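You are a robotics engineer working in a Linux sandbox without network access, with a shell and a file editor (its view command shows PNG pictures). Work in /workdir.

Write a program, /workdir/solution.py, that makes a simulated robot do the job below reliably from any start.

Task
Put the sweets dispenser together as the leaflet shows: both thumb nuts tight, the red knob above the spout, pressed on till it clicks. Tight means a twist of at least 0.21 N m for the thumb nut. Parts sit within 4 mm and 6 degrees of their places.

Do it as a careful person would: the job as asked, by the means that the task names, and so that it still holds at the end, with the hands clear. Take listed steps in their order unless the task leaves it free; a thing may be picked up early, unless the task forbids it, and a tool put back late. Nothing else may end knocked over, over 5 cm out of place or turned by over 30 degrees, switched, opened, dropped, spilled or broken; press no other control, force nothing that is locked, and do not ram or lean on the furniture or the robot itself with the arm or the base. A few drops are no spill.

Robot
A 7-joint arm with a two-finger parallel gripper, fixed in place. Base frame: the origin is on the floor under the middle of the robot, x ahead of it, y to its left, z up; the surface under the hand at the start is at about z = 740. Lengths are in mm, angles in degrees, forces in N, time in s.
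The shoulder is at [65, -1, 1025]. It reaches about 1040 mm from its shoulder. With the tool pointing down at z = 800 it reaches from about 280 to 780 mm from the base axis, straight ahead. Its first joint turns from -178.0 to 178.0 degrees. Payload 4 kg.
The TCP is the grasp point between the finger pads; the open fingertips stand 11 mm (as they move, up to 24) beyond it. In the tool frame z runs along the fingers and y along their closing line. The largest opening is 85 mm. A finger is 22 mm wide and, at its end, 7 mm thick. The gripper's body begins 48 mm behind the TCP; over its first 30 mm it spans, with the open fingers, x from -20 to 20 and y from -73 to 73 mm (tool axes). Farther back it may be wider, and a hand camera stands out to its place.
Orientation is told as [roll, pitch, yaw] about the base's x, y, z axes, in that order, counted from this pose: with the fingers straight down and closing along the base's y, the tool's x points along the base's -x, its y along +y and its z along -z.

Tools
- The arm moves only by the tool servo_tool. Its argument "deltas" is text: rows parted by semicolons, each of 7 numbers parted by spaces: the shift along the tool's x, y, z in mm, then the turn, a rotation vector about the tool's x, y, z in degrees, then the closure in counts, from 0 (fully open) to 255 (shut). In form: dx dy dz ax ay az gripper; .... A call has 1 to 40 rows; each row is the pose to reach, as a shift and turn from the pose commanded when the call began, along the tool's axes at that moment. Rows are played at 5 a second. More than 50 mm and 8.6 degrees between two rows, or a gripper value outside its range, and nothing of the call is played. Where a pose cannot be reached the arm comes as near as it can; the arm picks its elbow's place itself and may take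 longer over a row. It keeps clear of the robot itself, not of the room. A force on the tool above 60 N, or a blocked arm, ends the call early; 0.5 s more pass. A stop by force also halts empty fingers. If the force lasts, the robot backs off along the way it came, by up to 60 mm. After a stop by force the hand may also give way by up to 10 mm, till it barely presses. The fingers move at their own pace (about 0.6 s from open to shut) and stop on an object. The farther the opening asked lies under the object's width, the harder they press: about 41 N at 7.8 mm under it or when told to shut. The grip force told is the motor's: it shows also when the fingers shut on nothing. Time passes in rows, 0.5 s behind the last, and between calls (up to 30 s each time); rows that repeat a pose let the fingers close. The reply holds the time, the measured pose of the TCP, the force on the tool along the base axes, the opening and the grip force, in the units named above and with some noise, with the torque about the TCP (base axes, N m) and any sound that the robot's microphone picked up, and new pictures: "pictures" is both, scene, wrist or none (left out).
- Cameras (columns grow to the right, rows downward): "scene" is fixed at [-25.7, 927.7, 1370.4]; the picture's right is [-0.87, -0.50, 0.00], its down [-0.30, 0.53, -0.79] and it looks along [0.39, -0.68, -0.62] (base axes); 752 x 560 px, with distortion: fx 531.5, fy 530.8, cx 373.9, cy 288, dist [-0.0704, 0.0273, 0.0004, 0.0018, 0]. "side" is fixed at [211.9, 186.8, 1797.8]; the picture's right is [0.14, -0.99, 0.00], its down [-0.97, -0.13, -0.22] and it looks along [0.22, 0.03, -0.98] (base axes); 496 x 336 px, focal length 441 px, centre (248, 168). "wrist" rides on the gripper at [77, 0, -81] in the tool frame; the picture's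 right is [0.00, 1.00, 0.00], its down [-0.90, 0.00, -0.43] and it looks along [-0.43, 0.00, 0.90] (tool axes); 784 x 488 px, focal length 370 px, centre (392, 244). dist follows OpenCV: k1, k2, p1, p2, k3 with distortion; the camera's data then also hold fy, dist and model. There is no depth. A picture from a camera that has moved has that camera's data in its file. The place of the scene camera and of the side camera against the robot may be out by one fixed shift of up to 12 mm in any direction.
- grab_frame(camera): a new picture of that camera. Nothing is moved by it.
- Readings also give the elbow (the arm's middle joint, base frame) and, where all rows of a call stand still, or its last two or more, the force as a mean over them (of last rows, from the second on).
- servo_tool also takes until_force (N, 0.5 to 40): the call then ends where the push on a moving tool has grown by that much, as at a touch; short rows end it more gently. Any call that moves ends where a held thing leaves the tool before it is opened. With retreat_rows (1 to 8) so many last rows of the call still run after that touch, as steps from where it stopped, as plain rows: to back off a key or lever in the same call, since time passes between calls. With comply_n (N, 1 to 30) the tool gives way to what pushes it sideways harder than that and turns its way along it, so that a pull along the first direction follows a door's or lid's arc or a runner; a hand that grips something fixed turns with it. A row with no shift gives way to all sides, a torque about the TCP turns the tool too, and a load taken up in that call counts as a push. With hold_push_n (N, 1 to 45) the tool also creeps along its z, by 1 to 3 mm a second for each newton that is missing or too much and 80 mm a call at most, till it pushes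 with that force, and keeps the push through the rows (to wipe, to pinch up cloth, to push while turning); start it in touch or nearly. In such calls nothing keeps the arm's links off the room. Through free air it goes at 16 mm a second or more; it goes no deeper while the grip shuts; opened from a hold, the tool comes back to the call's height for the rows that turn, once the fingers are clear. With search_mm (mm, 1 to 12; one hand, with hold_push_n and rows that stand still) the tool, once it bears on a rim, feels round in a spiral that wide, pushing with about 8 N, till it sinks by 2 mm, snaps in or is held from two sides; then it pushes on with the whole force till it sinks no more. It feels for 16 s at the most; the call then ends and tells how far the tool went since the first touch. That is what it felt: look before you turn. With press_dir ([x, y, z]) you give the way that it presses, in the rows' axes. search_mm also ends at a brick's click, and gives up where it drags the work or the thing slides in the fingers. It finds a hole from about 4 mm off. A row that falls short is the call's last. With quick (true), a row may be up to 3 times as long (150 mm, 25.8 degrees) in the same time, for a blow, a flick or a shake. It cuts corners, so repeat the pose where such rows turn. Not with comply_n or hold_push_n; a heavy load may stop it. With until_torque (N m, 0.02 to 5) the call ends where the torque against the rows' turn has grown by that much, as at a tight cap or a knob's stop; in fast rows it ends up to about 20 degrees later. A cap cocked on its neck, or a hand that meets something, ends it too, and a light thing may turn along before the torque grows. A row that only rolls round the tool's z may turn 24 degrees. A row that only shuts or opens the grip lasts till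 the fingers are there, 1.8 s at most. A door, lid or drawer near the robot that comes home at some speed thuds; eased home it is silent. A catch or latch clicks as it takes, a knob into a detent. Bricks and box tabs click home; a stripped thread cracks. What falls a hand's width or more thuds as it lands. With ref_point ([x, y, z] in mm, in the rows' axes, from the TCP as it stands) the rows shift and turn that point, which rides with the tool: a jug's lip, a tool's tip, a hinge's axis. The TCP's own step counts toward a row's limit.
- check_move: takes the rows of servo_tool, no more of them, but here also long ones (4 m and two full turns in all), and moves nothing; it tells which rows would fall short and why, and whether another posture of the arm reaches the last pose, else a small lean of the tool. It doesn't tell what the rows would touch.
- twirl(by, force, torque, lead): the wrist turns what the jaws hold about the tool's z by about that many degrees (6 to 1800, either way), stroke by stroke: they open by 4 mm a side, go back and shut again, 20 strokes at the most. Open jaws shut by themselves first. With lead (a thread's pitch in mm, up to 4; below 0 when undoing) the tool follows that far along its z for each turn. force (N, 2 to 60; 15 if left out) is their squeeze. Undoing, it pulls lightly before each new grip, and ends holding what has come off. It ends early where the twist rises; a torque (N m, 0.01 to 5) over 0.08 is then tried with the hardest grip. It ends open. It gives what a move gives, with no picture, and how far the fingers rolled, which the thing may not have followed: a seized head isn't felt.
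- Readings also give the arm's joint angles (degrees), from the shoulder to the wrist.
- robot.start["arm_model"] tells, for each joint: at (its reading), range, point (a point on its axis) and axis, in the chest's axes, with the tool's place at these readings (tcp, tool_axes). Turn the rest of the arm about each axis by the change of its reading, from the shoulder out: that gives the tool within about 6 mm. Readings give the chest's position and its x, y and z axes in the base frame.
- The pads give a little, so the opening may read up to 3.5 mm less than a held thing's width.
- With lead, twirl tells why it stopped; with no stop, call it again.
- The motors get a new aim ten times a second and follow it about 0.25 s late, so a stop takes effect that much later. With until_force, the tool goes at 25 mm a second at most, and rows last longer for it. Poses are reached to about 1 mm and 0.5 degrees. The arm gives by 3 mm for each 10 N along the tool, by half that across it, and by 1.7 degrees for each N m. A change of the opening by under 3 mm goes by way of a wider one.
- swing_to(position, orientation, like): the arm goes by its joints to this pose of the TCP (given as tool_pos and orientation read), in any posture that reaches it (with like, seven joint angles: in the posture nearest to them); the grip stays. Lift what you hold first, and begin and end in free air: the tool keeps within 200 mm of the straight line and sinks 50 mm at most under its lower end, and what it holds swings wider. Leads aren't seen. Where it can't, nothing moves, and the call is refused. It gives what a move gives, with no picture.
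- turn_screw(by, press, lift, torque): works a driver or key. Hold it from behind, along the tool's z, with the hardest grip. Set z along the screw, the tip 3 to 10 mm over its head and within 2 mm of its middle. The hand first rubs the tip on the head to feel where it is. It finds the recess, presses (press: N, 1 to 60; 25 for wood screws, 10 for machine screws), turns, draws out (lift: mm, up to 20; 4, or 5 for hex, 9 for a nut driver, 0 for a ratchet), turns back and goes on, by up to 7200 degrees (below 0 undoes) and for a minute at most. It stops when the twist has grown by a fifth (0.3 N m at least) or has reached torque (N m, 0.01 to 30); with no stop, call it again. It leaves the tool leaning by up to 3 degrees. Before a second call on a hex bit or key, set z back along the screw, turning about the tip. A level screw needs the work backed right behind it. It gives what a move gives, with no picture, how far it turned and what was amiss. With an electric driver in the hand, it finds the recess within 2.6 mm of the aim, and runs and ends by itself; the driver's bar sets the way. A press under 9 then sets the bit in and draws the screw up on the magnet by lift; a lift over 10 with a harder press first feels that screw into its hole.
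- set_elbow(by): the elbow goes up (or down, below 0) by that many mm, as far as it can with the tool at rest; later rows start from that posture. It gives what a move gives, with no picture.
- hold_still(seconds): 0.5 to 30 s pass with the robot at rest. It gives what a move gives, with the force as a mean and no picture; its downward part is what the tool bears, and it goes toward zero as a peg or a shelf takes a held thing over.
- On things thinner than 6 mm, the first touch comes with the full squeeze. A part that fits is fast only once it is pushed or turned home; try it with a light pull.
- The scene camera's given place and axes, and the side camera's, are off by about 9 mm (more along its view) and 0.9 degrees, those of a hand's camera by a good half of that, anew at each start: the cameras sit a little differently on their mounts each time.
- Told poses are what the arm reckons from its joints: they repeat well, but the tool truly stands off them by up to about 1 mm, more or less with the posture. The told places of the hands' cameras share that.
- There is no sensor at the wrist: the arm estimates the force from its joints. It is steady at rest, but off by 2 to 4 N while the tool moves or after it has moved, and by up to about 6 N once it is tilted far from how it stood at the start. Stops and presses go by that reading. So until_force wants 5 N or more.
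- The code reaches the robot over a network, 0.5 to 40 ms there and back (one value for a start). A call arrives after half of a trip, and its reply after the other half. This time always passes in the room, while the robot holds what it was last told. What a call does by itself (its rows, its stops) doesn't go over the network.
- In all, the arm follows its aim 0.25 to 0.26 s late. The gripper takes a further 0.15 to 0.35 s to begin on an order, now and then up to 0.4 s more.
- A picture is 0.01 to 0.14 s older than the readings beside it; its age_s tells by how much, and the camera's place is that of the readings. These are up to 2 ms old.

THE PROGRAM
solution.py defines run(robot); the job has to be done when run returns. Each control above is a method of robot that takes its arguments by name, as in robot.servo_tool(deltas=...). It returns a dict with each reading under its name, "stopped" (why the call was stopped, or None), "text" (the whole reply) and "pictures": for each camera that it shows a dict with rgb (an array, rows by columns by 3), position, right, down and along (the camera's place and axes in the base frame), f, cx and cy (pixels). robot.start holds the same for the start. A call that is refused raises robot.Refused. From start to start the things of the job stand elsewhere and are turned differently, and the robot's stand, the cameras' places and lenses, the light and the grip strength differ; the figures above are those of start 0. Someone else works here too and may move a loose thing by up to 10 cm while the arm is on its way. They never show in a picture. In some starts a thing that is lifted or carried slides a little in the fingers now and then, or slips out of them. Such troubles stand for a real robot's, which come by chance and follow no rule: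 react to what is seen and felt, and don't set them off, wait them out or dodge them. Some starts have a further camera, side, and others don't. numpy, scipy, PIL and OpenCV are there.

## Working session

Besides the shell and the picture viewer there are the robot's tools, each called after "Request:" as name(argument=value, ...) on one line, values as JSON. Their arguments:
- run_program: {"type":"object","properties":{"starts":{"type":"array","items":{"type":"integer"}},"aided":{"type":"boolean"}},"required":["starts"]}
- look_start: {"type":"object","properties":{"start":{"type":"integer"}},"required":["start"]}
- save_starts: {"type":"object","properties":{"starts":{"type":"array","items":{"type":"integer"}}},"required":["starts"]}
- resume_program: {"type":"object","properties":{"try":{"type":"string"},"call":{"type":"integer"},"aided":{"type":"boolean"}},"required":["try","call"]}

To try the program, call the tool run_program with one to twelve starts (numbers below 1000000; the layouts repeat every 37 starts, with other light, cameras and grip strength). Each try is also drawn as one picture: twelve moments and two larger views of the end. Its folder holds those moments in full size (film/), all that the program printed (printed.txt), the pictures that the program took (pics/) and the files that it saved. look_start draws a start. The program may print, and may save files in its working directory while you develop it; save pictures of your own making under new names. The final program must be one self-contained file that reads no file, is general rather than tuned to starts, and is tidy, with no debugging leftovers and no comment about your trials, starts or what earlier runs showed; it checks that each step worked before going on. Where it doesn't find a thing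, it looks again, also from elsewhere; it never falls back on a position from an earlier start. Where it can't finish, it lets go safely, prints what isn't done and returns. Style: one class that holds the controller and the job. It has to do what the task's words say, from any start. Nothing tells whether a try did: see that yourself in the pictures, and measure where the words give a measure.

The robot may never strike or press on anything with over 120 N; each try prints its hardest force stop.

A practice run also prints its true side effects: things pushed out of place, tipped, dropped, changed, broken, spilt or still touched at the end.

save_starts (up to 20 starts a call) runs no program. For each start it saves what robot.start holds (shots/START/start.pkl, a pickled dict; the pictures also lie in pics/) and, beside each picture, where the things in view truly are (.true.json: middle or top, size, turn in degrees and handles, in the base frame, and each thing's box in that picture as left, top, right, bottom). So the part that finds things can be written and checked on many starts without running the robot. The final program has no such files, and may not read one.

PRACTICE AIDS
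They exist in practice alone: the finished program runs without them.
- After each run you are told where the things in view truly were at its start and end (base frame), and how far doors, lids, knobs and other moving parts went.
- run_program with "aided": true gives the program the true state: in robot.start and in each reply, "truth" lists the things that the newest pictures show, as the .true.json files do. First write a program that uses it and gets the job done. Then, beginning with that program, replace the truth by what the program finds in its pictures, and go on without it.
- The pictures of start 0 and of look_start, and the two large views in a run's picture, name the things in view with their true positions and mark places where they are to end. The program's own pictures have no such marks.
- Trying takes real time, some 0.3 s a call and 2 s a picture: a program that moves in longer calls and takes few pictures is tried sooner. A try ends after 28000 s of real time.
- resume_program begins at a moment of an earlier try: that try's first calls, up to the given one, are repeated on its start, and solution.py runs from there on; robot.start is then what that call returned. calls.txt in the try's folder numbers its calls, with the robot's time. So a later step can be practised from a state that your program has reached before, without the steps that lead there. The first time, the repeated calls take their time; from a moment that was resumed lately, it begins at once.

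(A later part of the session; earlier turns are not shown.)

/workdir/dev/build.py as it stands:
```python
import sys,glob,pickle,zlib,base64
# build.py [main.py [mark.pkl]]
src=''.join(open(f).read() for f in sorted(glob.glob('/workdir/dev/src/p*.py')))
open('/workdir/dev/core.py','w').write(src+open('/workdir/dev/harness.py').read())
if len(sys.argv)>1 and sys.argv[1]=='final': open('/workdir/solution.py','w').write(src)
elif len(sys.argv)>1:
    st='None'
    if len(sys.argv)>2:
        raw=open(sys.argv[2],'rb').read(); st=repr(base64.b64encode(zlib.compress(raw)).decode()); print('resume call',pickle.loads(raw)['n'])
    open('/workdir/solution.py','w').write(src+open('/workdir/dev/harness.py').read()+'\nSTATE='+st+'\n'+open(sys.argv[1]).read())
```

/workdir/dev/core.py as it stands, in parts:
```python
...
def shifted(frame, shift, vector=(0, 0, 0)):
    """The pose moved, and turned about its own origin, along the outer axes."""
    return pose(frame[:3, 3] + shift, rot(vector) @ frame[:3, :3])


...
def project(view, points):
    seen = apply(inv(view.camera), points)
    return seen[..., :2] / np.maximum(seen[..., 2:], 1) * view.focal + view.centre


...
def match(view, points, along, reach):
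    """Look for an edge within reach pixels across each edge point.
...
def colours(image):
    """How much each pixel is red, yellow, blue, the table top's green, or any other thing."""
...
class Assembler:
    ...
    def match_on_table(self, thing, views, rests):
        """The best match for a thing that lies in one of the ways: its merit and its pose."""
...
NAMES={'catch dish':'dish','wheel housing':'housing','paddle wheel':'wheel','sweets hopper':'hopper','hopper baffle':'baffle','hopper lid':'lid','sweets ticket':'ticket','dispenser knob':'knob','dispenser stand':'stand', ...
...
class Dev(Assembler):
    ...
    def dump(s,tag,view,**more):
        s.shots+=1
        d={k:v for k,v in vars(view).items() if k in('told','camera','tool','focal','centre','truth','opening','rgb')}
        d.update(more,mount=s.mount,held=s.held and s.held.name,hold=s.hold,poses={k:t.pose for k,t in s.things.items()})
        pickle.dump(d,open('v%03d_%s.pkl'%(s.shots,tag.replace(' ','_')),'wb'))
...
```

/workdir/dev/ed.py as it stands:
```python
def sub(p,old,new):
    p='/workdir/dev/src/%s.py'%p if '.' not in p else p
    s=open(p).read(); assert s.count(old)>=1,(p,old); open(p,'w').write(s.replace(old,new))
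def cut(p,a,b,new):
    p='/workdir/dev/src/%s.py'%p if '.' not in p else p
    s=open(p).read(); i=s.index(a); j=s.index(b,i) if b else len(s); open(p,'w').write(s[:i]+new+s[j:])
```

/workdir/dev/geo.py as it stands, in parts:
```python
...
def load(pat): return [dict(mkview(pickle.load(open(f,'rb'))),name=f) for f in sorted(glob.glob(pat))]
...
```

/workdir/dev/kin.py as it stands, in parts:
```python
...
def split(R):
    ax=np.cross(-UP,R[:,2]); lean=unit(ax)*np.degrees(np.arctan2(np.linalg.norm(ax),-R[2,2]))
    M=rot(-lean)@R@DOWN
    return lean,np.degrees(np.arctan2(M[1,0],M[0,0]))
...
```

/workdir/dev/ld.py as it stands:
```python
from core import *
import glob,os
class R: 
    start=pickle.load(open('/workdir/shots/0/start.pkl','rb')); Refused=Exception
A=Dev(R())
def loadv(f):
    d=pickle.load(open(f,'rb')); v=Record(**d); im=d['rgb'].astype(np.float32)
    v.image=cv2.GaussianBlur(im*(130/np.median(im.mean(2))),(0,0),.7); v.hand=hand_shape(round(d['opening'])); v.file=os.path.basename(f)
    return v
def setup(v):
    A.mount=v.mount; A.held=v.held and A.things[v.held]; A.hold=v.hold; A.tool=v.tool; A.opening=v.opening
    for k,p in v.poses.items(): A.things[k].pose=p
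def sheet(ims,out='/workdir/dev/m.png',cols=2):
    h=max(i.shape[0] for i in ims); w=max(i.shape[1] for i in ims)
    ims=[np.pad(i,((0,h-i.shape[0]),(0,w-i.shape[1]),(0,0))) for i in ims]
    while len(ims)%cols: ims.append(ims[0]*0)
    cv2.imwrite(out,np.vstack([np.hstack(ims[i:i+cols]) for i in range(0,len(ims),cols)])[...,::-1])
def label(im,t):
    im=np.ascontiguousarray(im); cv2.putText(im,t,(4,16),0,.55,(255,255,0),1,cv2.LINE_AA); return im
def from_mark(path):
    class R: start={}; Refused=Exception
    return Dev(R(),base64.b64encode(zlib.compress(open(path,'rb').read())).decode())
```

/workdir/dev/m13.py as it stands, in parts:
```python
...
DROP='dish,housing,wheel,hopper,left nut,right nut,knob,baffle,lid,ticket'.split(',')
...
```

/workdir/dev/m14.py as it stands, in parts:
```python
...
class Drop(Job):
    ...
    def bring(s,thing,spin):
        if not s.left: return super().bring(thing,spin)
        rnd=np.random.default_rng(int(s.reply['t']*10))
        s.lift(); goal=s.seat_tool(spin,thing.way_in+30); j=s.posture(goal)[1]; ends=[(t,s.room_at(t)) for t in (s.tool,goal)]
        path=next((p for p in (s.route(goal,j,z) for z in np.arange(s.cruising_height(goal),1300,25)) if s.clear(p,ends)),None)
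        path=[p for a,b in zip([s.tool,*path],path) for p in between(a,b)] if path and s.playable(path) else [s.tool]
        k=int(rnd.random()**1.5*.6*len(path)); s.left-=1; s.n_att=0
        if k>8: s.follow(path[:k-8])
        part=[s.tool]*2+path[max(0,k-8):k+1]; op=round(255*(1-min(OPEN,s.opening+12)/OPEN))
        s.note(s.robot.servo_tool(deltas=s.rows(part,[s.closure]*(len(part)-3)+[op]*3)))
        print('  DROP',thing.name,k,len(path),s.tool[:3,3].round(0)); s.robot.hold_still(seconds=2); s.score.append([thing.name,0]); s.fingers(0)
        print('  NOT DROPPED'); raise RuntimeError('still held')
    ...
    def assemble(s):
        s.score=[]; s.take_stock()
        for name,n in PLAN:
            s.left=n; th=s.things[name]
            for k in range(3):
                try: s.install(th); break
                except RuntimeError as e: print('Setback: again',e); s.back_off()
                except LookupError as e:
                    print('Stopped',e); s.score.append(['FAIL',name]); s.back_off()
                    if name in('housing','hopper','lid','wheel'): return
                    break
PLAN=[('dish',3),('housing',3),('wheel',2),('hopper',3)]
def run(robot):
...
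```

```bash
cd /workdir/dev; python3 - <<'E'
from ed import *
sub('m14.py',"PLAN=[('dish',3),('housing',3),('wheel',2),('hopper',3)]","PLAN=[('dish',0),('housing',0),('wheel',0),('hopper',0),('left nut',3),('knob',3),('baffle',3),('lid',3)]")
sub('m14.py',"print('  DROP',","thing.regrips=0; print('  DROP',")
sub('m14.py',"if name in('housing','hopper','lid','wheel'): return","if name in('housing','hopper','wheel'): return")
E
python3 build.py m14.py
```

```text
(no output)
```

Request:
run_program(starts=[7,18,27,33], aided=true)

```text
start 7: the program ran to its end; ended at 2486 s after 1519 calls; force stops 0; side effects: w disp ticket on the floor; picture: runs/053_start7/film.png
truly, at the start (base frame, mm): catch dish middle [691.0, 294.0, 751.0], turned -88.0 degrees; wheel housing middle [310.0, 209.0, 766.0], turned 174.0 degrees; paddle wheel middle [255.0, 481.0, 759.0], turned -31.0 degrees; sweets hopper middle [233.0, 660.0, 797.0], turned 64.0 degrees; hopper baffle middle [576.0, 201.0, 770.0], turned 99.0 degrees; hopper lid middle [685.0, -61.0, 754.0], turned -155.0 degrees; sweets ticket middle [605.0, 56.0, 770.0], turned -75.0 degrees; thumb nut middle [363.0, 460.0, 747.0], turned 55.0 degrees; thumb nut middle [242.0, 314.0, 747.0], turned 28.0 degrees; dispenser knob middle [865.0, 156.0, 752.0], turned 112.0 degrees; dispenser stand middle [429.0, 316.0, 808.0], turned -45.0 degrees
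truly, at the end (base frame, mm): catch dish middle [390.0, 278.0, 761.0], turned 135.0 degrees; wheel housing middle [460.0, 348.0, 836.0], turned 135.0 degrees; paddle wheel middle [454.0, 342.0, 840.0], turned -45.0 degrees; sweets hopper middle [460.0, 347.0, 921.0], turned -45.0 degrees; hopper baffle middle [460.0, 347.0, 938.0], turned 135.0 degrees; hopper lid middle [460.0, 347.0, 984.0], turned 135.0 degrees; sweets ticket middle [602.0, -321.0, 1.0], turned 174.0 degrees; thumb nut middle [391.0, 416.0, 876.0], turned -179.0 degrees; thumb nut middle [242.0, 314.0, 747.0], turned 28.0 degrees; dispenser knob middle [427.0, 314.0, 840.0], turned 135.0 degrees; dispenser stand middle [429.0, 317.0, 808.0], turned -45.0 degrees; leaflet middle [660.0, 584.0, 873.0], turned -46.0 degrees
N 38.0 left nut:1 left nut:3 left nut:1 knob:1 knob:1 knob:4 baffle:1 baffle:1 baffle:1 lid:1 lid:1 lid:1

start 18: the program ran to its end; ended at 1605 s after 961 calls; force stops 0; side effects: none; picture: runs/053_start18/film.png
truly, at the start (base frame, mm): catch dish middle [506.0, -34.0, 751.0], turned 135.0 degrees; wheel housing middle [541.0, 610.0, 766.0], turned 2.0 degrees; paddle wheel middle [472.0, 364.0, 759.0], turned -84.0 degrees; sweets hopper middle [590.0, 421.0, 797.0], turned 81.0 degrees; hopper baffle middle [712.0, -258.0, 770.0], turned 158.0 degrees; hopper lid middle [365.0, 66.0, 754.0], turned -121.0 degrees; sweets ticket middle [401.0, -170.0, 770.0], turned -129.0 degrees; thumb nut middle [357.0, 195.0, 747.0], turned -21.0 degrees; thumb nut middle [349.0, 357.0, 747.0], turned 12.0 degrees; dispenser knob middle [369.0, -90.0, 752.0], turned -67.0 degrees; ticket rest middle [402.0, -171.0, 748.0], turned -129.0 degrees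; dispenser stand middle [527.0, 170.0, 808.0], turned -90.0 degrees; leaflet middle [854.0, 63.0, 873.0], turned -89.0 degrees
truly, at the end (base frame, mm): catch dish middle [472.0, 170.0, 761.0], turned -90.0 degrees; wheel housing middle [571.0, 170.0, 836.0], turned -90.0 degrees; paddle wheel middle [562.0, 170.0, 840.0], turned -89.0 degrees; sweets hopper middle [570.0, 170.0, 921.0], turned 90.0 degrees; hopper baffle middle [571.0, 170.0, 938.0], turned -90.0 degrees; hopper lid middle [570.0, 170.0, 984.0], turned -90.0 degrees; sweets ticket middle [401.0, -170.0, 770.0], turned -129.0 degrees; thumb nut middle [357.0, 195.0, 747.0], turned -21.0 degrees; thumb nut middle [570.0, 267.0, 877.0], turned -18.0 degrees; dispenser knob middle [524.0, 170.0, 840.0], turned -89.0 degrees; dispenser stand middle [526.0, 170.0, 808.0], turned -90.0 degrees; leaflet middle [854.0, 63.0, 873.0], turned -89.0 degrees
N 24.7 left nut:1 left nut:2 left nut:1 knob:1 knob:1 knob:1 baffle:1 baffle:1 baffle:1 lid:1 lid:1 lid:1

start 27: the program ran to its end; ended at 1920 s after 1154 calls; force stops 0; side effects: none; picture: runs/053_start27/film.png
truly, at the start (base frame, mm): catch dish middle [612.0, 349.0, 751.0], turned 39.0 degrees; wheel housing middle [296.0, 623.0, 766.0], turned 24.0 degrees; paddle wheel middle [178.0, 550.0, 759.0], turned -48.0 degrees; sweets hopper middle [470.0, 564.0, 797.0], turned 135.0 degrees; hopper baffle middle [565.0, 109.0, 770.0], turned -63.0 degrees; hopper lid middle [762.0, 280.0, 754.0], turned -40.0 degrees; sweets ticket middle [665.0, 187.0, 770.0], turned -28.0 degrees; thumb nut middle [263.0, 304.0, 747.0], turned 159.0 degrees; thumb nut middle [121.0, 421.0, 747.0], turned -156.0 degrees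; dispenser knob middle [534.0, 231.0, 752.0], turned -98.0 degrees; dispenser stand middle [394.0, 422.0, 808.0], turned -45.0 degrees
truly, at the end (base frame, mm): catch dish middle [356.0, 383.0, 761.0], turned 135.0 degrees; wheel housing middle [425.0, 453.0, 836.0], turned -45.0 degrees; paddle wheel middle [419.0, 447.0, 840.0], turned -45.0 degrees; sweets hopper middle [426.0, 453.0, 921.0], turned 135.0 degrees; hopper baffle middle [426.0, 452.0, 938.0], turned -45.0 degrees; hopper lid middle [426.0, 452.0, 984.0], turned 135.0 degrees; sweets ticket middle [665.0, 187.0, 770.0], turned -28.0 degrees; thumb nut middle [263.0, 304.0, 747.0], turned 159.0 degrees; thumb nut middle [356.0, 521.0, 877.0], turned -4.0 degrees; dispenser knob middle [392.0, 419.0, 840.0], turned 135.0 degrees; dispenser stand middle [393.0, 422.0, 808.0], turned -45.0 degrees; leaflet middle [639.0, 671.0, 873.0], turned -46.0 degrees
N 31.0 left nut:1 left nut:2 left nut:1 knob:1 knob:1 knob:2 baffle:1 baffle:1 baffle:2 lid:1 lid:1 lid:1

start 33: the program ran to its end; ended at 2069 s after 1256 calls; force stops 0; side effects: w disp lid was dropped, not set down; picture: runs/053_start33/film.png
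truly, at the start (base frame, mm): catch dish middle [522.0, 243.0, 751.0], turned -150.0 degrees; wheel housing middle [377.0, 689.0, 766.0], turned 62.0 degrees; paddle wheel middle [81.0, 520.0, 759.0], turned -14.0 degrees; sweets hopper middle [233.0, 697.0, 797.0], turned -47.0 degrees; hopper baffle middle [581.0, 344.0, 770.0], turned -24.0 degrees; hopper lid middle [665.0, 90.0, 754.0], turned 169.0 degrees; sweets ticket middle [755.0, 181.0, 770.0], turned -70.0 degrees; thumb nut middle [98.0, 693.0, 747.0], turned 53.0 degrees; thumb nut middle [440.0, 133.0, 747.0], turned -157.0 degrees; dispenser knob middle [728.0, 271.0, 752.0], turned -135.0 degrees; dispenser stand middle [394.0, 422.0, 808.0], turned -45.0 degrees
truly, at the end (base frame, mm): catch dish middle [354.0, 384.0, 761.0], turned -45.0 degrees; wheel housing middle [424.0, 453.0, 836.0], turned 135.0 degrees; paddle wheel middle [418.0, 447.0, 840.0], turned -45.0 degrees; sweets hopper middle [425.0, 453.0, 921.0], turned -45.0 degrees; hopper baffle middle [424.0, 453.0, 938.0], turned -45.0 degrees; hopper lid middle [425.0, 453.0, 984.0], turned -46.0 degrees; sweets ticket middle [755.0, 181.0, 770.0], turned -70.0 degrees; thumb nut middle [356.0, 521.0, 877.0], turned -163.0 degrees; thumb nut middle [440.0, 133.0, 747.0], turned -157.0 degrees; dispenser knob middle [391.0, 420.0, 840.0], turned 135.0 degrees; dispenser stand middle [393.0, 422.0, 808.0], turned -45.0 degrees; leaflet middle [576.0, 733.0, 873.0], turned -41.0 degrees
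N 28.3 left nut:1 left nut:3 left nut:3 knob:1 knob:2 knob:1 baffle:1 baffle:1 baffle:1 lid:1 lid:1 lid:1
```

```bash
cd /workdir; grep -n "TRUTH moved \(ticket\|rest\)\|DROP\|heard\|in place\|Setback\|stopped" runs/053_start7/log.txt | cut -c1-170 | head -70; python3 - <<'E'
import pickle,glob
last=None
for f in sorted(glob.glob('/workdir/runs/053_start7/v*.pkl')):
    d=pickle.load(open(f,'rb'))
    T=[(t['name'],t['centre'],t['tilt']) for t in d['truth'] or [] if 'ticket' in t['name']]
    if T and T!=last: print(f[-40:],T); last=T
E
```

```text
21:   [63 servo_tool stopped: stopped in row 8: the held thing left the tool; the commanded pose is now the measured one]
22:Setback: the dish slipped out of the fingers.
33:Setback: the dish slipped out of the fingers.
38:The dish is in place.
44:Setback: the housing is not where it was.
60:The housing is in place.
76:The wheel is in place.
83:   [235 servo_tool stopped: stopped in row 11: the held thing left the tool; the commanded pose is now the measured one]
84:   [235 heard: thud]
85:Setback: the hopper slipped out of the fingers.
102:The hopper is in place.
119:  DROP left nut 6 22 [281. 480. 866.]
120:Setback: the left nut slipped out of the fingers.
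129:  DROP left nut 0 19 [273. 483. 821.]
130:Setback: the left nut slipped out of the fingers.
184:  DROP left nut 0 20 [240. 493. 820.]
185:Setback: the left nut slipped out of the fingers.
199:The left nut is in place.
210:  DROP knob 3 48 [846. 147. 924.]
211:Setback: the knob slipped out of the fingers.
232:  DROP knob 27 47 [ 651.  248. 1058.]
233:  NOT DROPPED
234:Setback: still held.
236:Setback: the knob slipped out of the fingers.
258:   [754 heard: thud]
259:  DROP knob 43 78 [ 340.  374. 1055.]
260:Setback: the knob slipped out of the fingers.
321:Setback: the knob does not click.
408:Setback: the knob does not click.
451:   [1035 heard: thud]
452:Setback: the knob slipped out of the fingers.
476:   [1095 heard: snap]
478:The knob is in place.
489:  DROP baffle 0 1 [576. 203. 834.]
490:Setback: the baffle slipped out of the fingers.
499:  DROP baffle 0 1 [576. 201. 833.]
500:Setback: the baffle slipped out of the fingers.
509:  DROP baffle 0 1 [575. 201. 834.]
510:Setback: the baffle slipped out of the fingers.
535:The baffle is in place.
542:   [1310 heard: thud, thud]
543:  DROP lid 13 31 [ 651.   91. 1048.]
544:   [1311 heard: thud, thud]
545:Setback: the lid slipped out of the fingers.
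563:  TRUTH moved ticket [602.0, -321.0, 1.0] 174.0 90 378
582:   [1377 heard: thud]
583:  DROP lid 12 29 [ 626.  160. 1048.]
584:Setback: the lid slipped out of the fingers.
635:  DROP lid 0 22 [620. 170. 841.]
636:Setback: the lid slipped out of the fingers.
654:The lid is in place.
/workdir/runs/053_start7/v001_over.pkl [('sweets ticket', [605.0, 56.0, 770.0], 5)]
/workdir/runs/053_start7/v004_over.pkl [('sweets ticket', [605.0, 56.0, 770.0], 5), ('ticket rest', [607.0, 57.0, 748.0], 0)]
/workdir/runs/053_start7/v005_over.pkl [('sweets ticket', [605.0, 56.0, 770.0], 5)]
/workdir/runs/053_start7/v006_over.pkl [('sweets ticket', [605.0, 56.0, 770.0], 5), ('ticket rest', [607.0, 57.0, 748.0], 0)]
/workdir/runs/053_start7/v047_over.pkl [('sweets ticket', [605.0, 56.0, 770.0], 5)]
r/runs/053_start7/v052_inspect_wheel.pkl [('sweets ticket', [605.0, 56.0, 770.0], 5), ('ticket rest', [607.0, 57.0, 748.0], 0)]
/workdir/runs/053_start7/v059_over.pkl [('sweets ticket', [605.0, 56.0, 770.0], 5)]
/runs/053_start7/v072_inspect_hopper.pkl [('sweets ticket', [605.0, 56.0, 770.0], 5), ('ticket rest', [607.0, 57.0, 748.0], 0)]
/workdir/runs/053_start7/v077_over.pkl [('sweets ticket', [605.0, 56.0, 770.0], 5)]
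/workdir/runs/053_start7/v135_over.pkl [('sweets ticket', [605.0, 56.0, 770.0], 5), ('ticket rest', [607.0, 57.0, 748.0], 0)]
/workdir/runs/053_start7/v146_over.pkl [('sweets ticket', [605.0, 56.0, 770.0], 5)]
ir/runs/053_start7/v165_inspect_knob.pkl [('sweets ticket', [605.0, 56.0, 770.0], 5), ('ticket rest', [607.0, 57.0, 748.0], 0)]
/workdir/runs/053_start7/v180_over.pkl [('sweets ticket', [605.0, 56.0, 770.0], 5)]
ir/runs/053_start7/v185_inspect_knob.pkl [('sweets ticket', [605.0, 56.0, 770.0], 5), ('ticket rest', [607.0, 57.0, 748.0], 0)]
/workdir/runs/053_start7/v201_over.pkl [('sweets ticket', [605.0, 56.0, 770.0], 5)]
ir/runs/053_start7/v216_inspect_knob.pkl [('sweets ticket', [605.0, 56.0, 770.0], 5), ('ticket rest', [607.0, 57.0, 748.0], 0)]
/runs/053_start7/v256_inspect_baffle.pkl [('sweets ticket', [605.0, 56.0, 770.0], 5)]
/runs/053_start7/v257_inspect_baffle.pkl [('sweets ticket', [605.0, 56.0, 770.0], 5), ('ticket rest', [607.0, 57.0, 748.0], 0)]
/workdir/runs/053_start7/v268_over.pkl [('sweets ticket', [602.0, -321.0, 1.0], 90), ('ticket rest', [606.0, 57.0, 748.0], 0)]
s/053_start7/v300_follow_stand_stand.pkl [('sweets ticket', [602.0, -321.0, 1.0], 90)]
```

```bash
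cd /workdir; sed -n '259,478p' runs/053_start7/log.txt | grep -v "swing\]\|== mark\|follow_stand stand" | awk '/  find /{last=$0; next} {if(last!=""){print last; last=""} print}' | sed 's/ cpu.*//; s/stopped in row//; s/; the commanded pose.*//' | cut -c1-140 | head -110
```

```text
  DROP knob 43 78 [ 340.  374. 1055.]
Setback: the knob slipped out of the fingers.
  at t 1215.7 call 756 tool [ 340.  374. 1055.] open 0.0
  TRUTH moved knob [295.0, 658.0, 752.0] -161.0 180 270
  find knob v[159, 160, 161] 1.17 at [295. 659. 751.] up [ 0.04 -0.    1.  ] yaw 19 err [-0.  1. -1.] tyaw -161.0 tilt 180
  plan knob 189 (grip 32 w33, 62, 41)
  v162 place_again knob 0.77 d [ 0.3 -0.4 -0. ] [-0.  0. -0.] err [ 0.   0.4 -0.9] yaw 0.3 tilt 180
  v163 place_again knob 0.66 d [ 0.1 -0.2  0. ] [-0.  0. -0.] err [ 0.1  0.2 -0.9] yaw 0.3 tilt 180
  v164 place_again knob 0.63 d [0.1 0.2 0. ] [-0.  0. -0.] err [ 0.2  0.4 -0.9] yaw 1.3 tilt 179
  v165 inspect knob 0.68 d [-0.2 -0.2 -0.1] [ 0.  -0.1 -0. ] err [ 0.3  1.1 -0.3] yaw 1.5 tilt 89
  v166 inspect knob 0.67 d [-0.1 -0.3  0. ] [ 0.1 -0.1 -0.1] err [-0.6  1.1 -0.1] yaw 2.4 tilt 88
  v168 follow_stand wheel 0.70 d [-0.2  0.1 -0. ] [ 0.  -0.   0.1] err [0.5 1.2 0.1] yaw 0.2 tilt 90
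  offer True short 14.2 [-2.7, -2.4, 0.6]
  v169 inspect knob 0.70 d [-0.2 -0.2  0.1] [-0.  0. -0.] err [-0.3  0.8 -0.2] yaw 1.8 tilt 89
  v172 follow_stand wheel 0.82 d [ 0.6 -0.4  0. ] [0.  0.  0.1] err [-1.7 -1.3  0.1] yaw 0.3 tilt 90
  offer True short 14.6 [-2.6, -2.1, -0.8]
  grope [-1.4  4.6  2.9] short 12.6  None
  v173 inspect knob 0.73 d [-0.  -0.1  0. ] [-0.1  0.1 -0. ] err [-0.8  0.6 -0.2] yaw 3.2 tilt 88
  v176 follow_stand wheel 0.80 d [ 0.6 -0.5 -0. ] [ 0.  -0.   0.2] err [-1.   0.2  0.1] yaw 0.5 tilt 90
  offer True short 14.6 [-3.5, -2.4, -1.6]
  grope [ 4.5 -1.9 -1. ] short 13.0  None
  v177 inspect knob 0.70 d [-0.  -0.1  0. ] [ 0.1 -0.1 -0.1] err [-0.9  0.   0.1] yaw 3.4 tilt 88
  v179 follow_stand wheel 0.76 d [ 0.2 -0.2 -0. ] [ 0.  -0.  -0.1] err [-0.8 -0.7  0.1] yaw 0.4 tilt 90
  offer True short 14.7 [-2.0, -2.7, -0.7]
  grope [-1.4  3.8 -2.4] short 13.0  None
Setback: the knob does not click.
  at t 1402.9 call 857 tool [414. 292. 854.] open 32.5
  find knob v[180, 181] 1.31 at [241. 495. 752.] up [-0.  0.  1.] yaw -0 err [ 0.  1. -0.] tyaw -124.0 tilt 180
  plan knob 189 (grip 32 w33, 60, 41)
  v182 place_again knob 0.84 d [ 0.1 -0.3 -0. ] [-0. -0. -0.] err [ 0.4  0.8 -0.2] yaw 4.0 tilt 180
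  v183 place_again knob 0.71 d [0.1 0.  0. ] [ 0.  0. -0.] err [ 0.5  0.8 -0.2] yaw 4.0 tilt 180
  v184 place_again knob 0.61 d [-0.3  0.  -0. ] [-0. -0.  0.] err [-0.8  0.8 -0.2] yaw 4.0 tilt 180
  v185 inspect knob 0.65 d [-0.3  0.3 -0.4] [-0.2  0.3  0.2] err [-0.1  1.  -0.9] yaw 0.3 tilt 90
  v186 inspect knob 0.69 d [-0.1  0.1  0.1] [ 0.1 -0.1  0. ] err [-0.1  1.4 -1.2] yaw 0.5 tilt 90
  v188 follow_stand wheel 0.82 d [-0.7  0.5 -0. ] [ 0. -0.  0.] err [-1.3 -1.1  0.1] yaw 0.4 tilt 90
  offer True short 13.5 [-2.8, -1.6, -0.3]
  v189 inspect knob 0.69 d [-0.1  0.   0.1] [-0.   0.   0.2] err [ 0.   0.6 -0.3] yaw 1.4 tilt 90
  v192 follow_stand wheel 0.81 d [-0.1  0.  -0. ] [ 0.  -0.  -0.1] err [-1.4 -1.1  0.1] yaw 0.3 tilt 90
  offer True short 13.7 [-2.0, -2.4, -0.4]
  grope [-1.6  4.   2.7] short 12.3  None
  v193 inspect knob 0.70 d [-0.1 -0.1  0.1] [-0.1  0.1  0.1] err [ 0.1  0.7 -0.2] yaw 1.8 tilt 89
  v196 follow_stand wheel 0.76 d [ 0.4 -0.4 -0. ] [ 0. -0.  0.] err [-0.9 -0.5  0.1] yaw 0.4 tilt 90
  offer True short 13.9 [-2.3, -1.7, -0.8]
  grope [-1.6  4.4  0.6] short 12.2  None
  v197 inspect knob 0.72 d [-0.2 -0.  -0. ] [-0.1  0.1  0.2] err [-0.4  0.5 -0. ] yaw 1.8 tilt 89
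  v200 follow_stand wheel 0.76 d [-0.4  0.3 -0. ] [ 0.  -0.  -0.2] err [-1.4  0.1  0.1] yaw 0.2 tilt 90
  offer True short 13.9 [-2.5, -2.6, 0.2]
  grope [-1.6  4.3 -2. ] short 12.1  None
Setback: the knob does not click.
  at t 1623.2 call 973 tool [413. 293. 854.] open 32.8
  find knob v[201, 202] 1.26 at [241. 494. 752.] up [0. 0. 1.] yaw -0 err [ 0.  1. -0.] tyaw -155.0 tilt 180
  plan knob 187 (grip 32 w33, 60, 41)
  v203 place_again knob 0.78 d [ 0.  -0.2 -0. ] [-0. -0. -0.] err [ 0.1  1.  -0.2] yaw 4.6 tilt 180
  v204 place_again knob 0.77 d [ 0.1 -0.5  0. ] [ 0.  0. -0.] err [ 0.1  0.5 -0.2] yaw 4.6 tilt 180
  v205 place_again knob 0.66 d [0.1 0.6 0. ] [ 0. -0. -0.] err [ 0.2  1.1 -0.2] yaw 4.6 tilt 180
   [1035 heard: thud]
Setback: the knob slipped out of the fingers.
  at t 1725.2 call 1035 tool [255. 543. 874.] open 0.0
  TRUTH moved knob [181.0, 519.0, 757.0] 115.0 90 82
  find knob v[210, 211, 212] 1.27 at [182. 520. 756.] up [0.99 0.11 0.03] yaw 24 err [ 1.  1. -1.] tyaw 115.0 tilt 90
  plan knob 151 (grip 16 w33, 28, 41)
  v213 place_again knob 0.81 d [ 0.1  0.1 -0. ] [ 0.  -0.   0.4] err [ 0.8  1.4 -1.1] yaw -0.1 tilt 90
  v214 place_again knob 0.78 d [0.2 0.6 0. ] [-0.   0.   0.4] err [ 1.1  1.8 -1.1] yaw 0.3 tilt 90
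  v215 place_again knob 0.64 d [0.4 0.3 0. ] [-0.   0.   0.4] err [ 1.5  1.1 -1.1] yaw 1.7 tilt 89
  v216 inspect knob 0.62 d [ 0.3 -0.2  1.2] [ 0.3 -0.3 -0.4] err [ 1.1  2.  -1.1] yaw 0.2 tilt 89
  v217 inspect knob 0.64 d [-0.1 -0.1  0.1] [ 0.1 -0.1 -0.1] err [ 0.8  2.  -1. ] yaw 0.1 tilt 88
  v220 follow_stand wheel 0.82 d [-0.1  0.1 -0. ] [ 0.  -0.   0.1] err [-1.3 -0.8  0.1] yaw 0.2 tilt 90
   [1095 heard: snap]
  offer True short -4.2 [-4.0, -1.6, 1.3]
The knob is in place.
```

```bash
cd /workdir/dev; cat > t28.py <<'E'
import glob,re,math,collections
C=collections.Counter(); bad=[]
for f in sorted(glob.glob('/workdir/runs/0[45]*/log.txt')):
    if f.split('/')[-2][:3] in('050',): continue
    last={}; 
    for l in open(f):
        m=re.match(r'  find (.*?) v\[(.*?)\] ([\d.]+) at .*? up \[(.*?)\].* err \[(.*?)\].*tilt (\d+)',l)
        if m: last[m[1]]=m
        p=re.match(r'  plan (.*?) (None|\d)',l)
        if p and p[1] in last:
            m=last.pop(p[1]); up=[float(x) for x in m[4].split()]; t=int(m[6]); n=m[1].split()[-1]
            if n in('wheel','ticket') or m[2].count(',')<2: continue
            ft=math.degrees(math.acos(max(-1,min(1,up[2])))); ok=abs(ft-t)<30
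            C[n,round(t/90)*90,ok]+=1
            if not ok: bad.append((f.split('/')[-2],n,m[2],m[3],round(ft),t))
for k in sorted(C): print(k,C[k])
for b in bad:
    if not b[0].startswith('048') or b[1]!='housing': print(b)
E
python3 t28.py; python3 - <<'E'
from ld import *
ims=[]
for n in (158,159,160,161,180,181):
    v=loadv('/workdir/runs/053_start7/v%03d_over.pkl'%n); t=[t for t in v.truth if 'knob' in t['name']][0]
    u=project(v,np.array(t['centre'])).round().astype(int); c=v.rgb[max(0,u[1]-50):u[1]+50,max(0,u[0]-50):u[0]+50]
    ims.append(label(cv2.resize(c,None,fx=3,fy=3,interpolation=cv2.INTER_CUBIC),str(n)))
sheet(ims,cols=3)
E
```

```text
('baffle', 0, True) 14
('baffle', 90, True) 1
('dish', 0, False) 8
('dish', 0, True) 16
('dish', 90, True) 16
('dish', 180, False) 4
('dish', 180, True) 6
('hopper', 0, True) 14
('hopper', 90, True) 11
('housing', 0, False) 14
('housing', 0, True) 19
('housing', 90, True) 4
('knob', 0, True) 11
('knob', 90, True) 5
('knob', 180, False) 1
('lid', 0, True) 15
('nut', 0, True) 14
('nut', 90, False) 1
('nut', 90, True) 7
('nut', 180, True) 6
('047_start35', 'nut', '77, 78, 79', '0.84', 49, 90)
('048_start1', 'dish', '22, 23, 24', '1.08', 90, 0)
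('048_start1', 'dish', '38, 39, 40', '1.24', 92, 0)
('048_start1', 'dish', '41, 42, 43', '0.79', 91, 0)
('048_start1', 'dish', '55, 56, 57', '1.20', 93, 0)
('048_start1', 'dish', '58, 59, 60', '0.70', 97, 0)
('048_start1', 'dish', '63, 64, 65', '0.57', 90, 0)
('048_start1', 'dish', '68, 69, 70', '0.59', 89, 0)
('052_start17', 'dish', '31, 32, 33', '1.08', 91, 170)
('052_start17', 'dish', '71, 72, 73', '0.79', 0, 170)
('052_start17', 'dish', '78, 79, 80', '0.79', 8, 170)
('052_start17', 'dish', '85, 86, 87', '0.81', 0, 170)
('052_start2', 'dish', '26, 27, 28', '1.17', 180, 0)
('053_start7', 'knob', '159, 160, 161', '1.17', 0, 180)
```

View /workdir/dev/m.png

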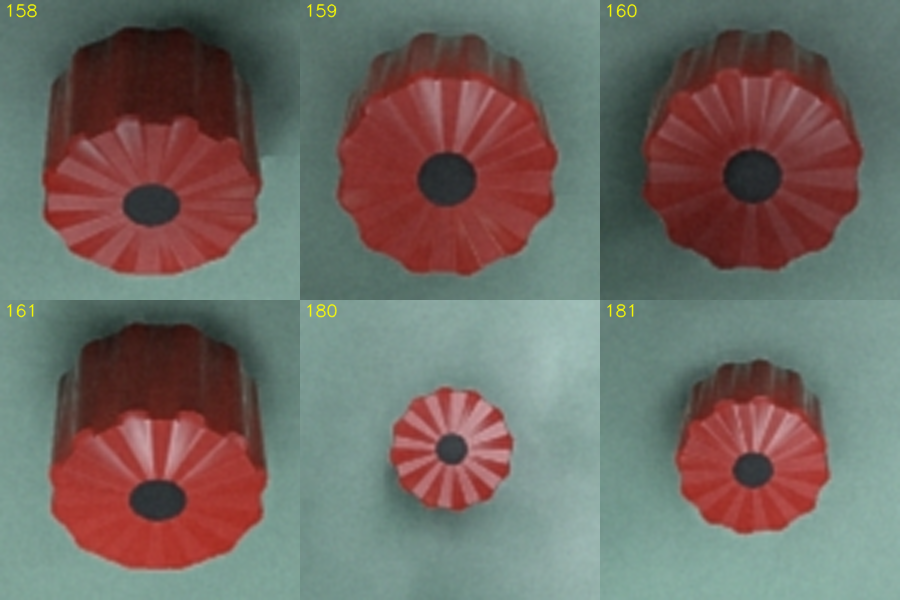

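```bash
cd /workdir/dev; grep -h "find dish" ../runs/052_start2/log.txt ../runs/052_start11/log.txt ../runs/052_start1/log.txt | cut -c1-130; python3 - <<'E'
from ld import *
ims=[]
for run,name,ns in (('052_start17','dish',(70,71,72,73)),('052_start2','dish',(25,26,27,28)),('053_start7','knob',(133,134,135,136))):
  for n in ns:
    f=glob.glob('/workdir/runs/%s/v%03d_*.pkl'%(run,n))[0]
    v=loadv(f); t=[t for t in v.truth if name in t['name']]
    if not t: ims.append(np.zeros((300,300,3),np.uint8)); continue
    t=t[0]; r=110 if name=='dish' else 50
    u=project(v,np.array(t['centre'])).round().astype(int); c=v.rgb[max(0,u[1]-r):u[1]+r,max(0,u[0]-r):u[0]+r]
    ims.append(label(cv2.resize(c,None,fx=150/r,fy=150/r,interpolation=cv2.INTER_CUBIC),'%d tilt %d'%(n,t['tilt'])))
sheet(ims,cols=4)
E
```

```text
  find dish v[11, 6, 12] 1.24 at [556.  15. 751.] up [-0.  0.  1.] yaw -222 err [-4. -0. -0.] tyaw -42.0 tilt 0
  find dish v[13, 14] 1.22 at [560.  15. 751.] up [0. 0. 1.] yaw -222 err [-0. -0. -0.] tyaw -42.0 tilt 0
  find dish v[17, 18] 1.13 at [600. -23. 751.] up [-0. -0.  1.] yaw -221 err [ 0. -2. -0.] tyaw -41.0 tilt 0
  find dish v[22, 23, 24] 1.25 at [501. 246. 748.] up [ 0.02 -0.02  1.  ] yaw 42 err [-2. -2. -3.] tyaw -138.0 tilt 0
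  find dish v[26, 27, 28] 1.17 at [502. 247. 753.] up [ 0.   -0.01 -1.  ] yaw 42 err [-1. -1.  2.] tyaw -138.0 tilt 0
  find dish v[32, 33, 34] 1.05 at [485. 260. 787.] up [ 1.   -0.01 -0.02] yaw 90 err [ 0. -0.  2.] tyaw -90.0 tilt 90
  find dish v[36, 37, 38] 1.17 at [485. 260. 787.] up [ 1.   -0.01 -0.  ] yaw 90 err [ 0. -0.  2.] tyaw -90.0 tilt 90
  find dish v[42, 43, 44] 1.13 at [290. 267. 752.] up [ 0.01 -0.08  1.  ] yaw 37 err [1. 1. 1.] tyaw -143.0 tilt 180
  find dish v[46, 47, 48] 0.90 at [289. 265. 752.] up [ 0.01  0.04 -1.  ] yaw 37 err [-0. -1.  1.] tyaw -143.0 tilt 180
  find dish v[52, 53, 54] 1.27 at [484. 222. 751.] up [ 0.01 -0.01  1.  ] yaw 89 err [-1. -0. -0.] tyaw 90.0 tilt 0
  find dish v[56, 57, 58] 1.16 at [485. 222. 752.] up [ 0. -0.  1.] yaw 89 err [0. 0. 1.] tyaw 90.0 tilt 0
  find dish v[62, 63, 64] 1.24 at [480. 221. 750.] up [0.03 0.01 1.  ] yaw 89 err [-1. -1. -1.] tyaw 91.0 tilt 0
  find dish v[66, 67, 68] 1.19 at [481. 221. 751.] up [ 0.   -0.01  1.  ] yaw -270 err [ 0. -1.  0.] tyaw 91.0 tilt 0
  find dish v[10, 5, 11] 1.26 at [645. 109. 751.] up [-0. -0.  1.] yaw 9 err [-2. -2. -0.] tyaw -170.0 tilt 0
  find dish v[12, 13] 1.27 at [647. 111. 751.] up [-0. -0.  1.] yaw 9 err [ 0. -0. -0.] tyaw -170.0 tilt 0
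  find dish v[17, 18, 19] 1.22 at [652.  91. 765.] up [ 0.    1.   -0.01] yaw -185 err [-1. -1.  0.] tyaw -171.0 tilt 90
  find dish v[21, 22, 23] 1.13 at [653.  91. 765.] up [-0.  1. -0.] yaw -120 err [-0. -1. -0.] tyaw -171.0 tilt 90
  find dish v[27, 28, 29] 1.34 at [600. 225. 749.] up [-0.01 -0.    1.  ] yaw -270 err [-0. -1. -2.] tyaw -89.0 tilt 0
  find dish v[31, 32, 33] 1.22 at [600. 225. 750.] up [-0.  0.  1.] yaw -269 err [-0. -1. -1.] tyaw -89.0 tilt 0
  find dish v[37, 38, 39] 1.31 at [599. 225. 749.] up [ 0.   -0.01  1.  ] yaw 90 err [ 0. -1. -2.] tyaw -90.0 tilt 0
  find dish v[41, 42, 43] 1.27 at [599. 226. 750.] up [-0.  0.  1.] yaw 89 err [ 0. -0. -1.] tyaw -90.0 tilt 0
  find dish v[47, 48, 49] 1.23 at [589. 226. 748.] up [0.02 0.01 1.  ] yaw 89 err [ 1. -0. -3.] tyaw -90.0 tilt 0
  find dish v[51, 52, 53] 1.19 at [588. 226. 750.] up [0. 0. 1.] yaw 90 err [ 0.  0. -1.] tyaw -90.0 tilt 0
  find dish v[11, 6, 12] 1.28 at [485. 215. 751.] up [-0.  0.  1.] yaw 81 err [-1. -1. -0.] tyaw 81.0 tilt 0
  find dish v[13, 14] 1.36 at [486. 216. 751.] up [ 0. -0.  1.] yaw 81 err [-0. -0. -0.] tyaw 81.0 tilt 0
  find dish v[18, 19, 20] 1.36 at [485. 216. 750.] up [ 0. -0.  1.] yaw 82 err [-0. -0. -1.] tyaw 82.0 tilt 0
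  find dish v[22, 23, 24] 1.30 at [484. 216. 750.] up [-0.  0.  1.] yaw 82 err [-1. -0. -1.] tyaw 82.0 tilt 0
  find dish v[28, 29, 30] 1.35 at [473. 235. 750.] up [ 0.01 -0.02  1.  ] yaw 88 err [-0.  0. -1.] tyaw 89.0 tilt 0
  find dish v[32, 33, 34] 1.34 at [472. 235. 751.] up [-0.  0.  1.] yaw 89 err [-1.  0. -0.] tyaw 89.0 tilt 0
  find dish v[38, 39, 40] 1.34 at [475. 234. 750.] up [0. 0. 1.] yaw 88 err [-0. -0. -1.] tyaw 88.0 tilt 0
  find dish v[42, 43, 44] 1.34 at [475. 234. 750.] up [-0.  0.  1.] yaw 88 err [-0. -0. -1.] tyaw 88.0 tilt 0
  find dish v[47, 48, 49] 1.27 at [432. 206. 751.] up [-0. -0.  1.] yaw 88 err [-0. -0. -0.] tyaw 88.0 tilt 0
  find dish v[51, 52, 53] 1.36 at [432. 206. 750.] up [-0.  0.  1.] yaw 88 err [-0. -0. -1.] tyaw 88.0 tilt 0Traceback (most recent call last):
  File "<stdin>", line 10, in <module>
cv2.error: OpenCV(4.12.0) /io/opencv/modules/imgproc/src/resize.cpp:4208: error: (-215:Assertion failed) !ssize.empty() in function 'resize'
```

View /workdir/dev/m.png

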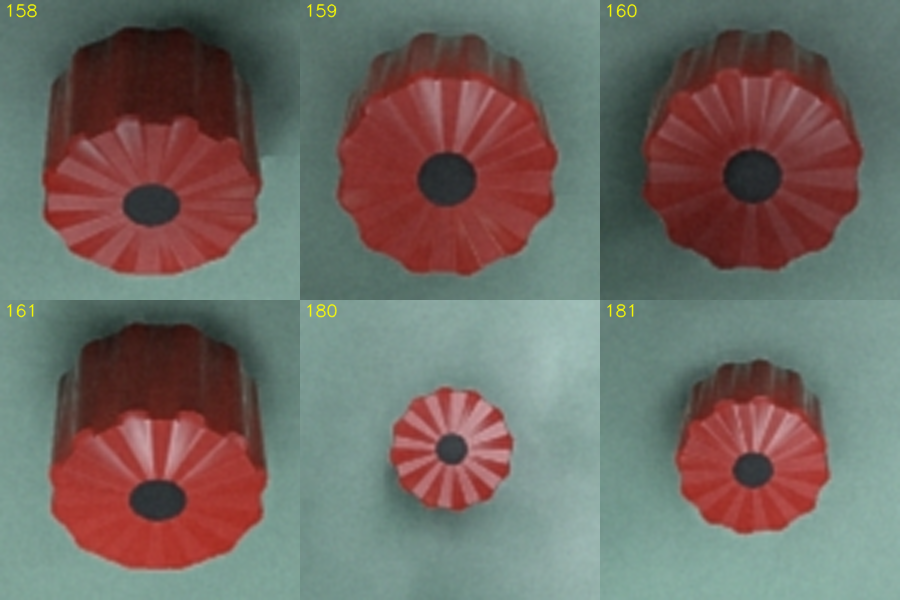

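```bash
cd /workdir/dev; cat >> ld.py <<'E'
def crops(specs,cols=4,size=300):
    ims=[]
    for run,name,ns,r in specs:
        for n in ns:
            v=loadv(glob.glob('/workdir/runs/%s/v%03d_*.pkl'%(run,n))[0]); t=[t for t in v.truth if name in t['name']]
            if not t: ims.append(np.zeros((size,size,3),np.uint8)); continue
            u=project(v,np.array(t[0]['centre'])).clip(0,[783,487]); c=cv2.getRectSubPix(v.rgb,(2*r,2*r),tuple(map(float,u)))
            ims.append(label(cv2.resize(c,(size,size),interpolation=cv2.INTER_CUBIC),'%d tilt %d'%(n,t[0]['tilt'])))
    sheet(ims,cols=cols)
E
grep "find knob" ../runs/053_start18/log.txt | cut -c1-120 | head -8; python3 - <<'E'
from ld import *
crops((('052_start2','dish',(45,46,47,48),110),('052_start2','dish',(25,26,27,28),110),('052_start2','dish',(35,36,37,38),110),('053_start7','knob',(209,210,211,212),50)))
E
```

```text
  find knob v[10, 5, 11] 1.24 at [367. -91. 752.] up [-0. -0.  1.] yaw 1 err [-2. -1. -0.] tyaw -67.0 tilt 0
  find knob v[96, 97] 1.27 at [367. -90. 752.] up [ 0. -0.  1.] yaw 10 err [-2. -0. -0.] tyaw -67.0 tilt 0
  find knob v[101, 102, 103] 1.28 at [364. -91. 752.] up [ 0.01 -0.04  1.  ] yaw 10 err [-1.  0.  0.] tyaw -67.0 tilt 0
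  find knob v[105, 106, 107] 1.19 at [364. -91. 752.] up [ 0.01 -0.    1.  ] yaw 7 err [-1.  0. -0.] tyaw -67.0 tilt 0
  find knob v[111, 112, 113] 1.30 at [432. -42. 752.] up [-0.   -0.03  1.  ] yaw 13 err [-2. -0. -0.] tyaw 11.0 tilt 0
  find knob v[115, 116, 117] 1.17 at [432. -42. 752.] up [-0.02 -0.02  1.  ] yaw 13 err [-2. -0.  0.] tyaw 11.0 tilt 0
  find knob v[121, 122, 123] 1.34 at [474.  85. 766.] up [ 0.99  0.12 -0.06] yaw -222 err [-1. -0. -1.] tyaw 55.0 tilt 8
  find knob v[124, 125, 126] 1.22 at [474.  84. 767.] up [0.99 0.12 0.04] yaw -43 err [-1. -1. -0.] tyaw 55.0 tilt 87
```

View /workdir/dev/m.png

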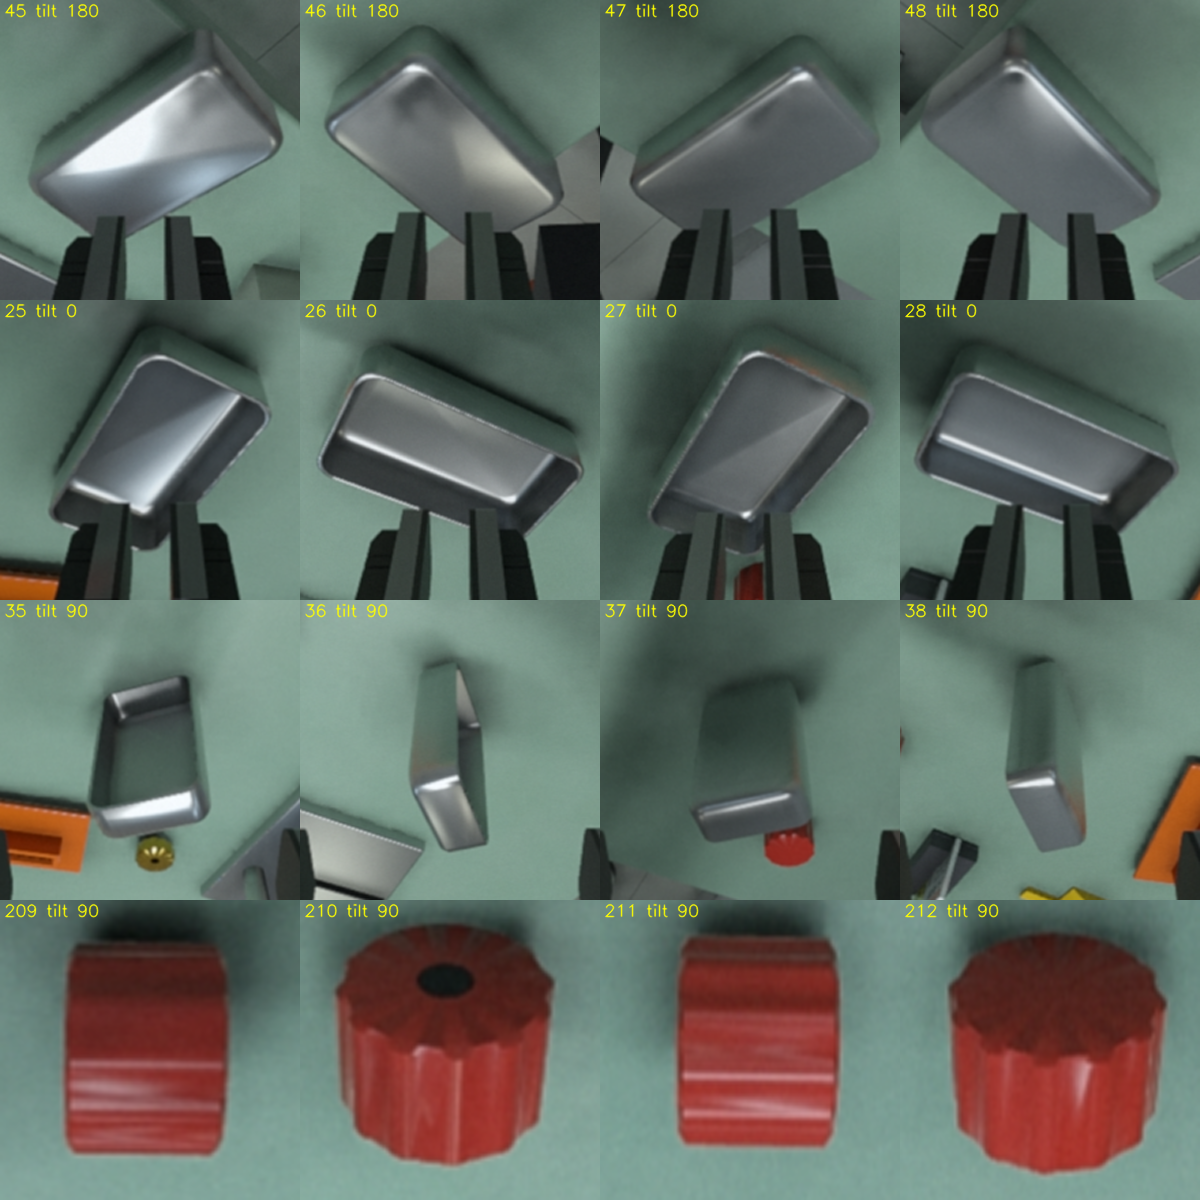

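```bash
cd /workdir/dev; cat > t29.py <<'E'
from ld import *
import re
# collect fallen dish / knob / ticket finds with their views
cases=[]
for f in sorted(glob.glob('/workdir/runs/0[45]*/log.txt')):
    d=os.path.dirname(f)
    if d.split('/')[-1][:3] in('050',): continue
    last={}; seen=[]
    for l in open(f):
        m=re.match(r'  find (dish|knob|ticket) v\[(.*?)\] ([\d.]+) at .*? up \[(.*?)\].* err \[(.*?)\].*tilt (\d+)',l)
        if m: last[m[1]]=m
        p=re.match(r'  plan (.*?) (None|\d)',l)
        if p and p[1] in last:
            m=last.pop(p[1]); ns=[int(x) for x in m[2].split(',')]
            if len(ns)<3 or norm([float(x) for x in m[5].split()])>12 or m[1]=='ticket' and int(m[6])<45: continue
            fs=[g for n in range(ns[-1]-6,ns[-1]+1) for g in glob.glob(d+'/v%03d_over.pkl'%n)]
            if len(fs)>=4: cases.append((m[1],fs,int(m[6])))
print(len(cases)); out=[]; nt=0
for name,fs,tilt in cases:
    if name=='ticket':
        nt+=1
        if nt%3: continue
    V=[loadv(g) for g in fs]; setup(V[-1]); A.table=V[-1].table; A.held=None; A.quiet=True
    for v in V: v.colours=colours(v.image)
    th=A.things[name]; th.fell=True; th.pose=None
    m,fr=A.match_on_table(th,V,[shifted(r,l*Z) for r in th.rests for l in (0,11)])
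    t=[t for v in V for t in v.truth if NAMES[t['name']]==name][-1]
    out.append((name,fs,t,fr,m))
pickle.dump(out,open('ends.pkl','wb'))
E
time OMP_NUM_THREADS=1 timeout 570 python3 t29.py
```

```text
real	9m30.009s
user	9m34.168s
sys	0m2.823s
```

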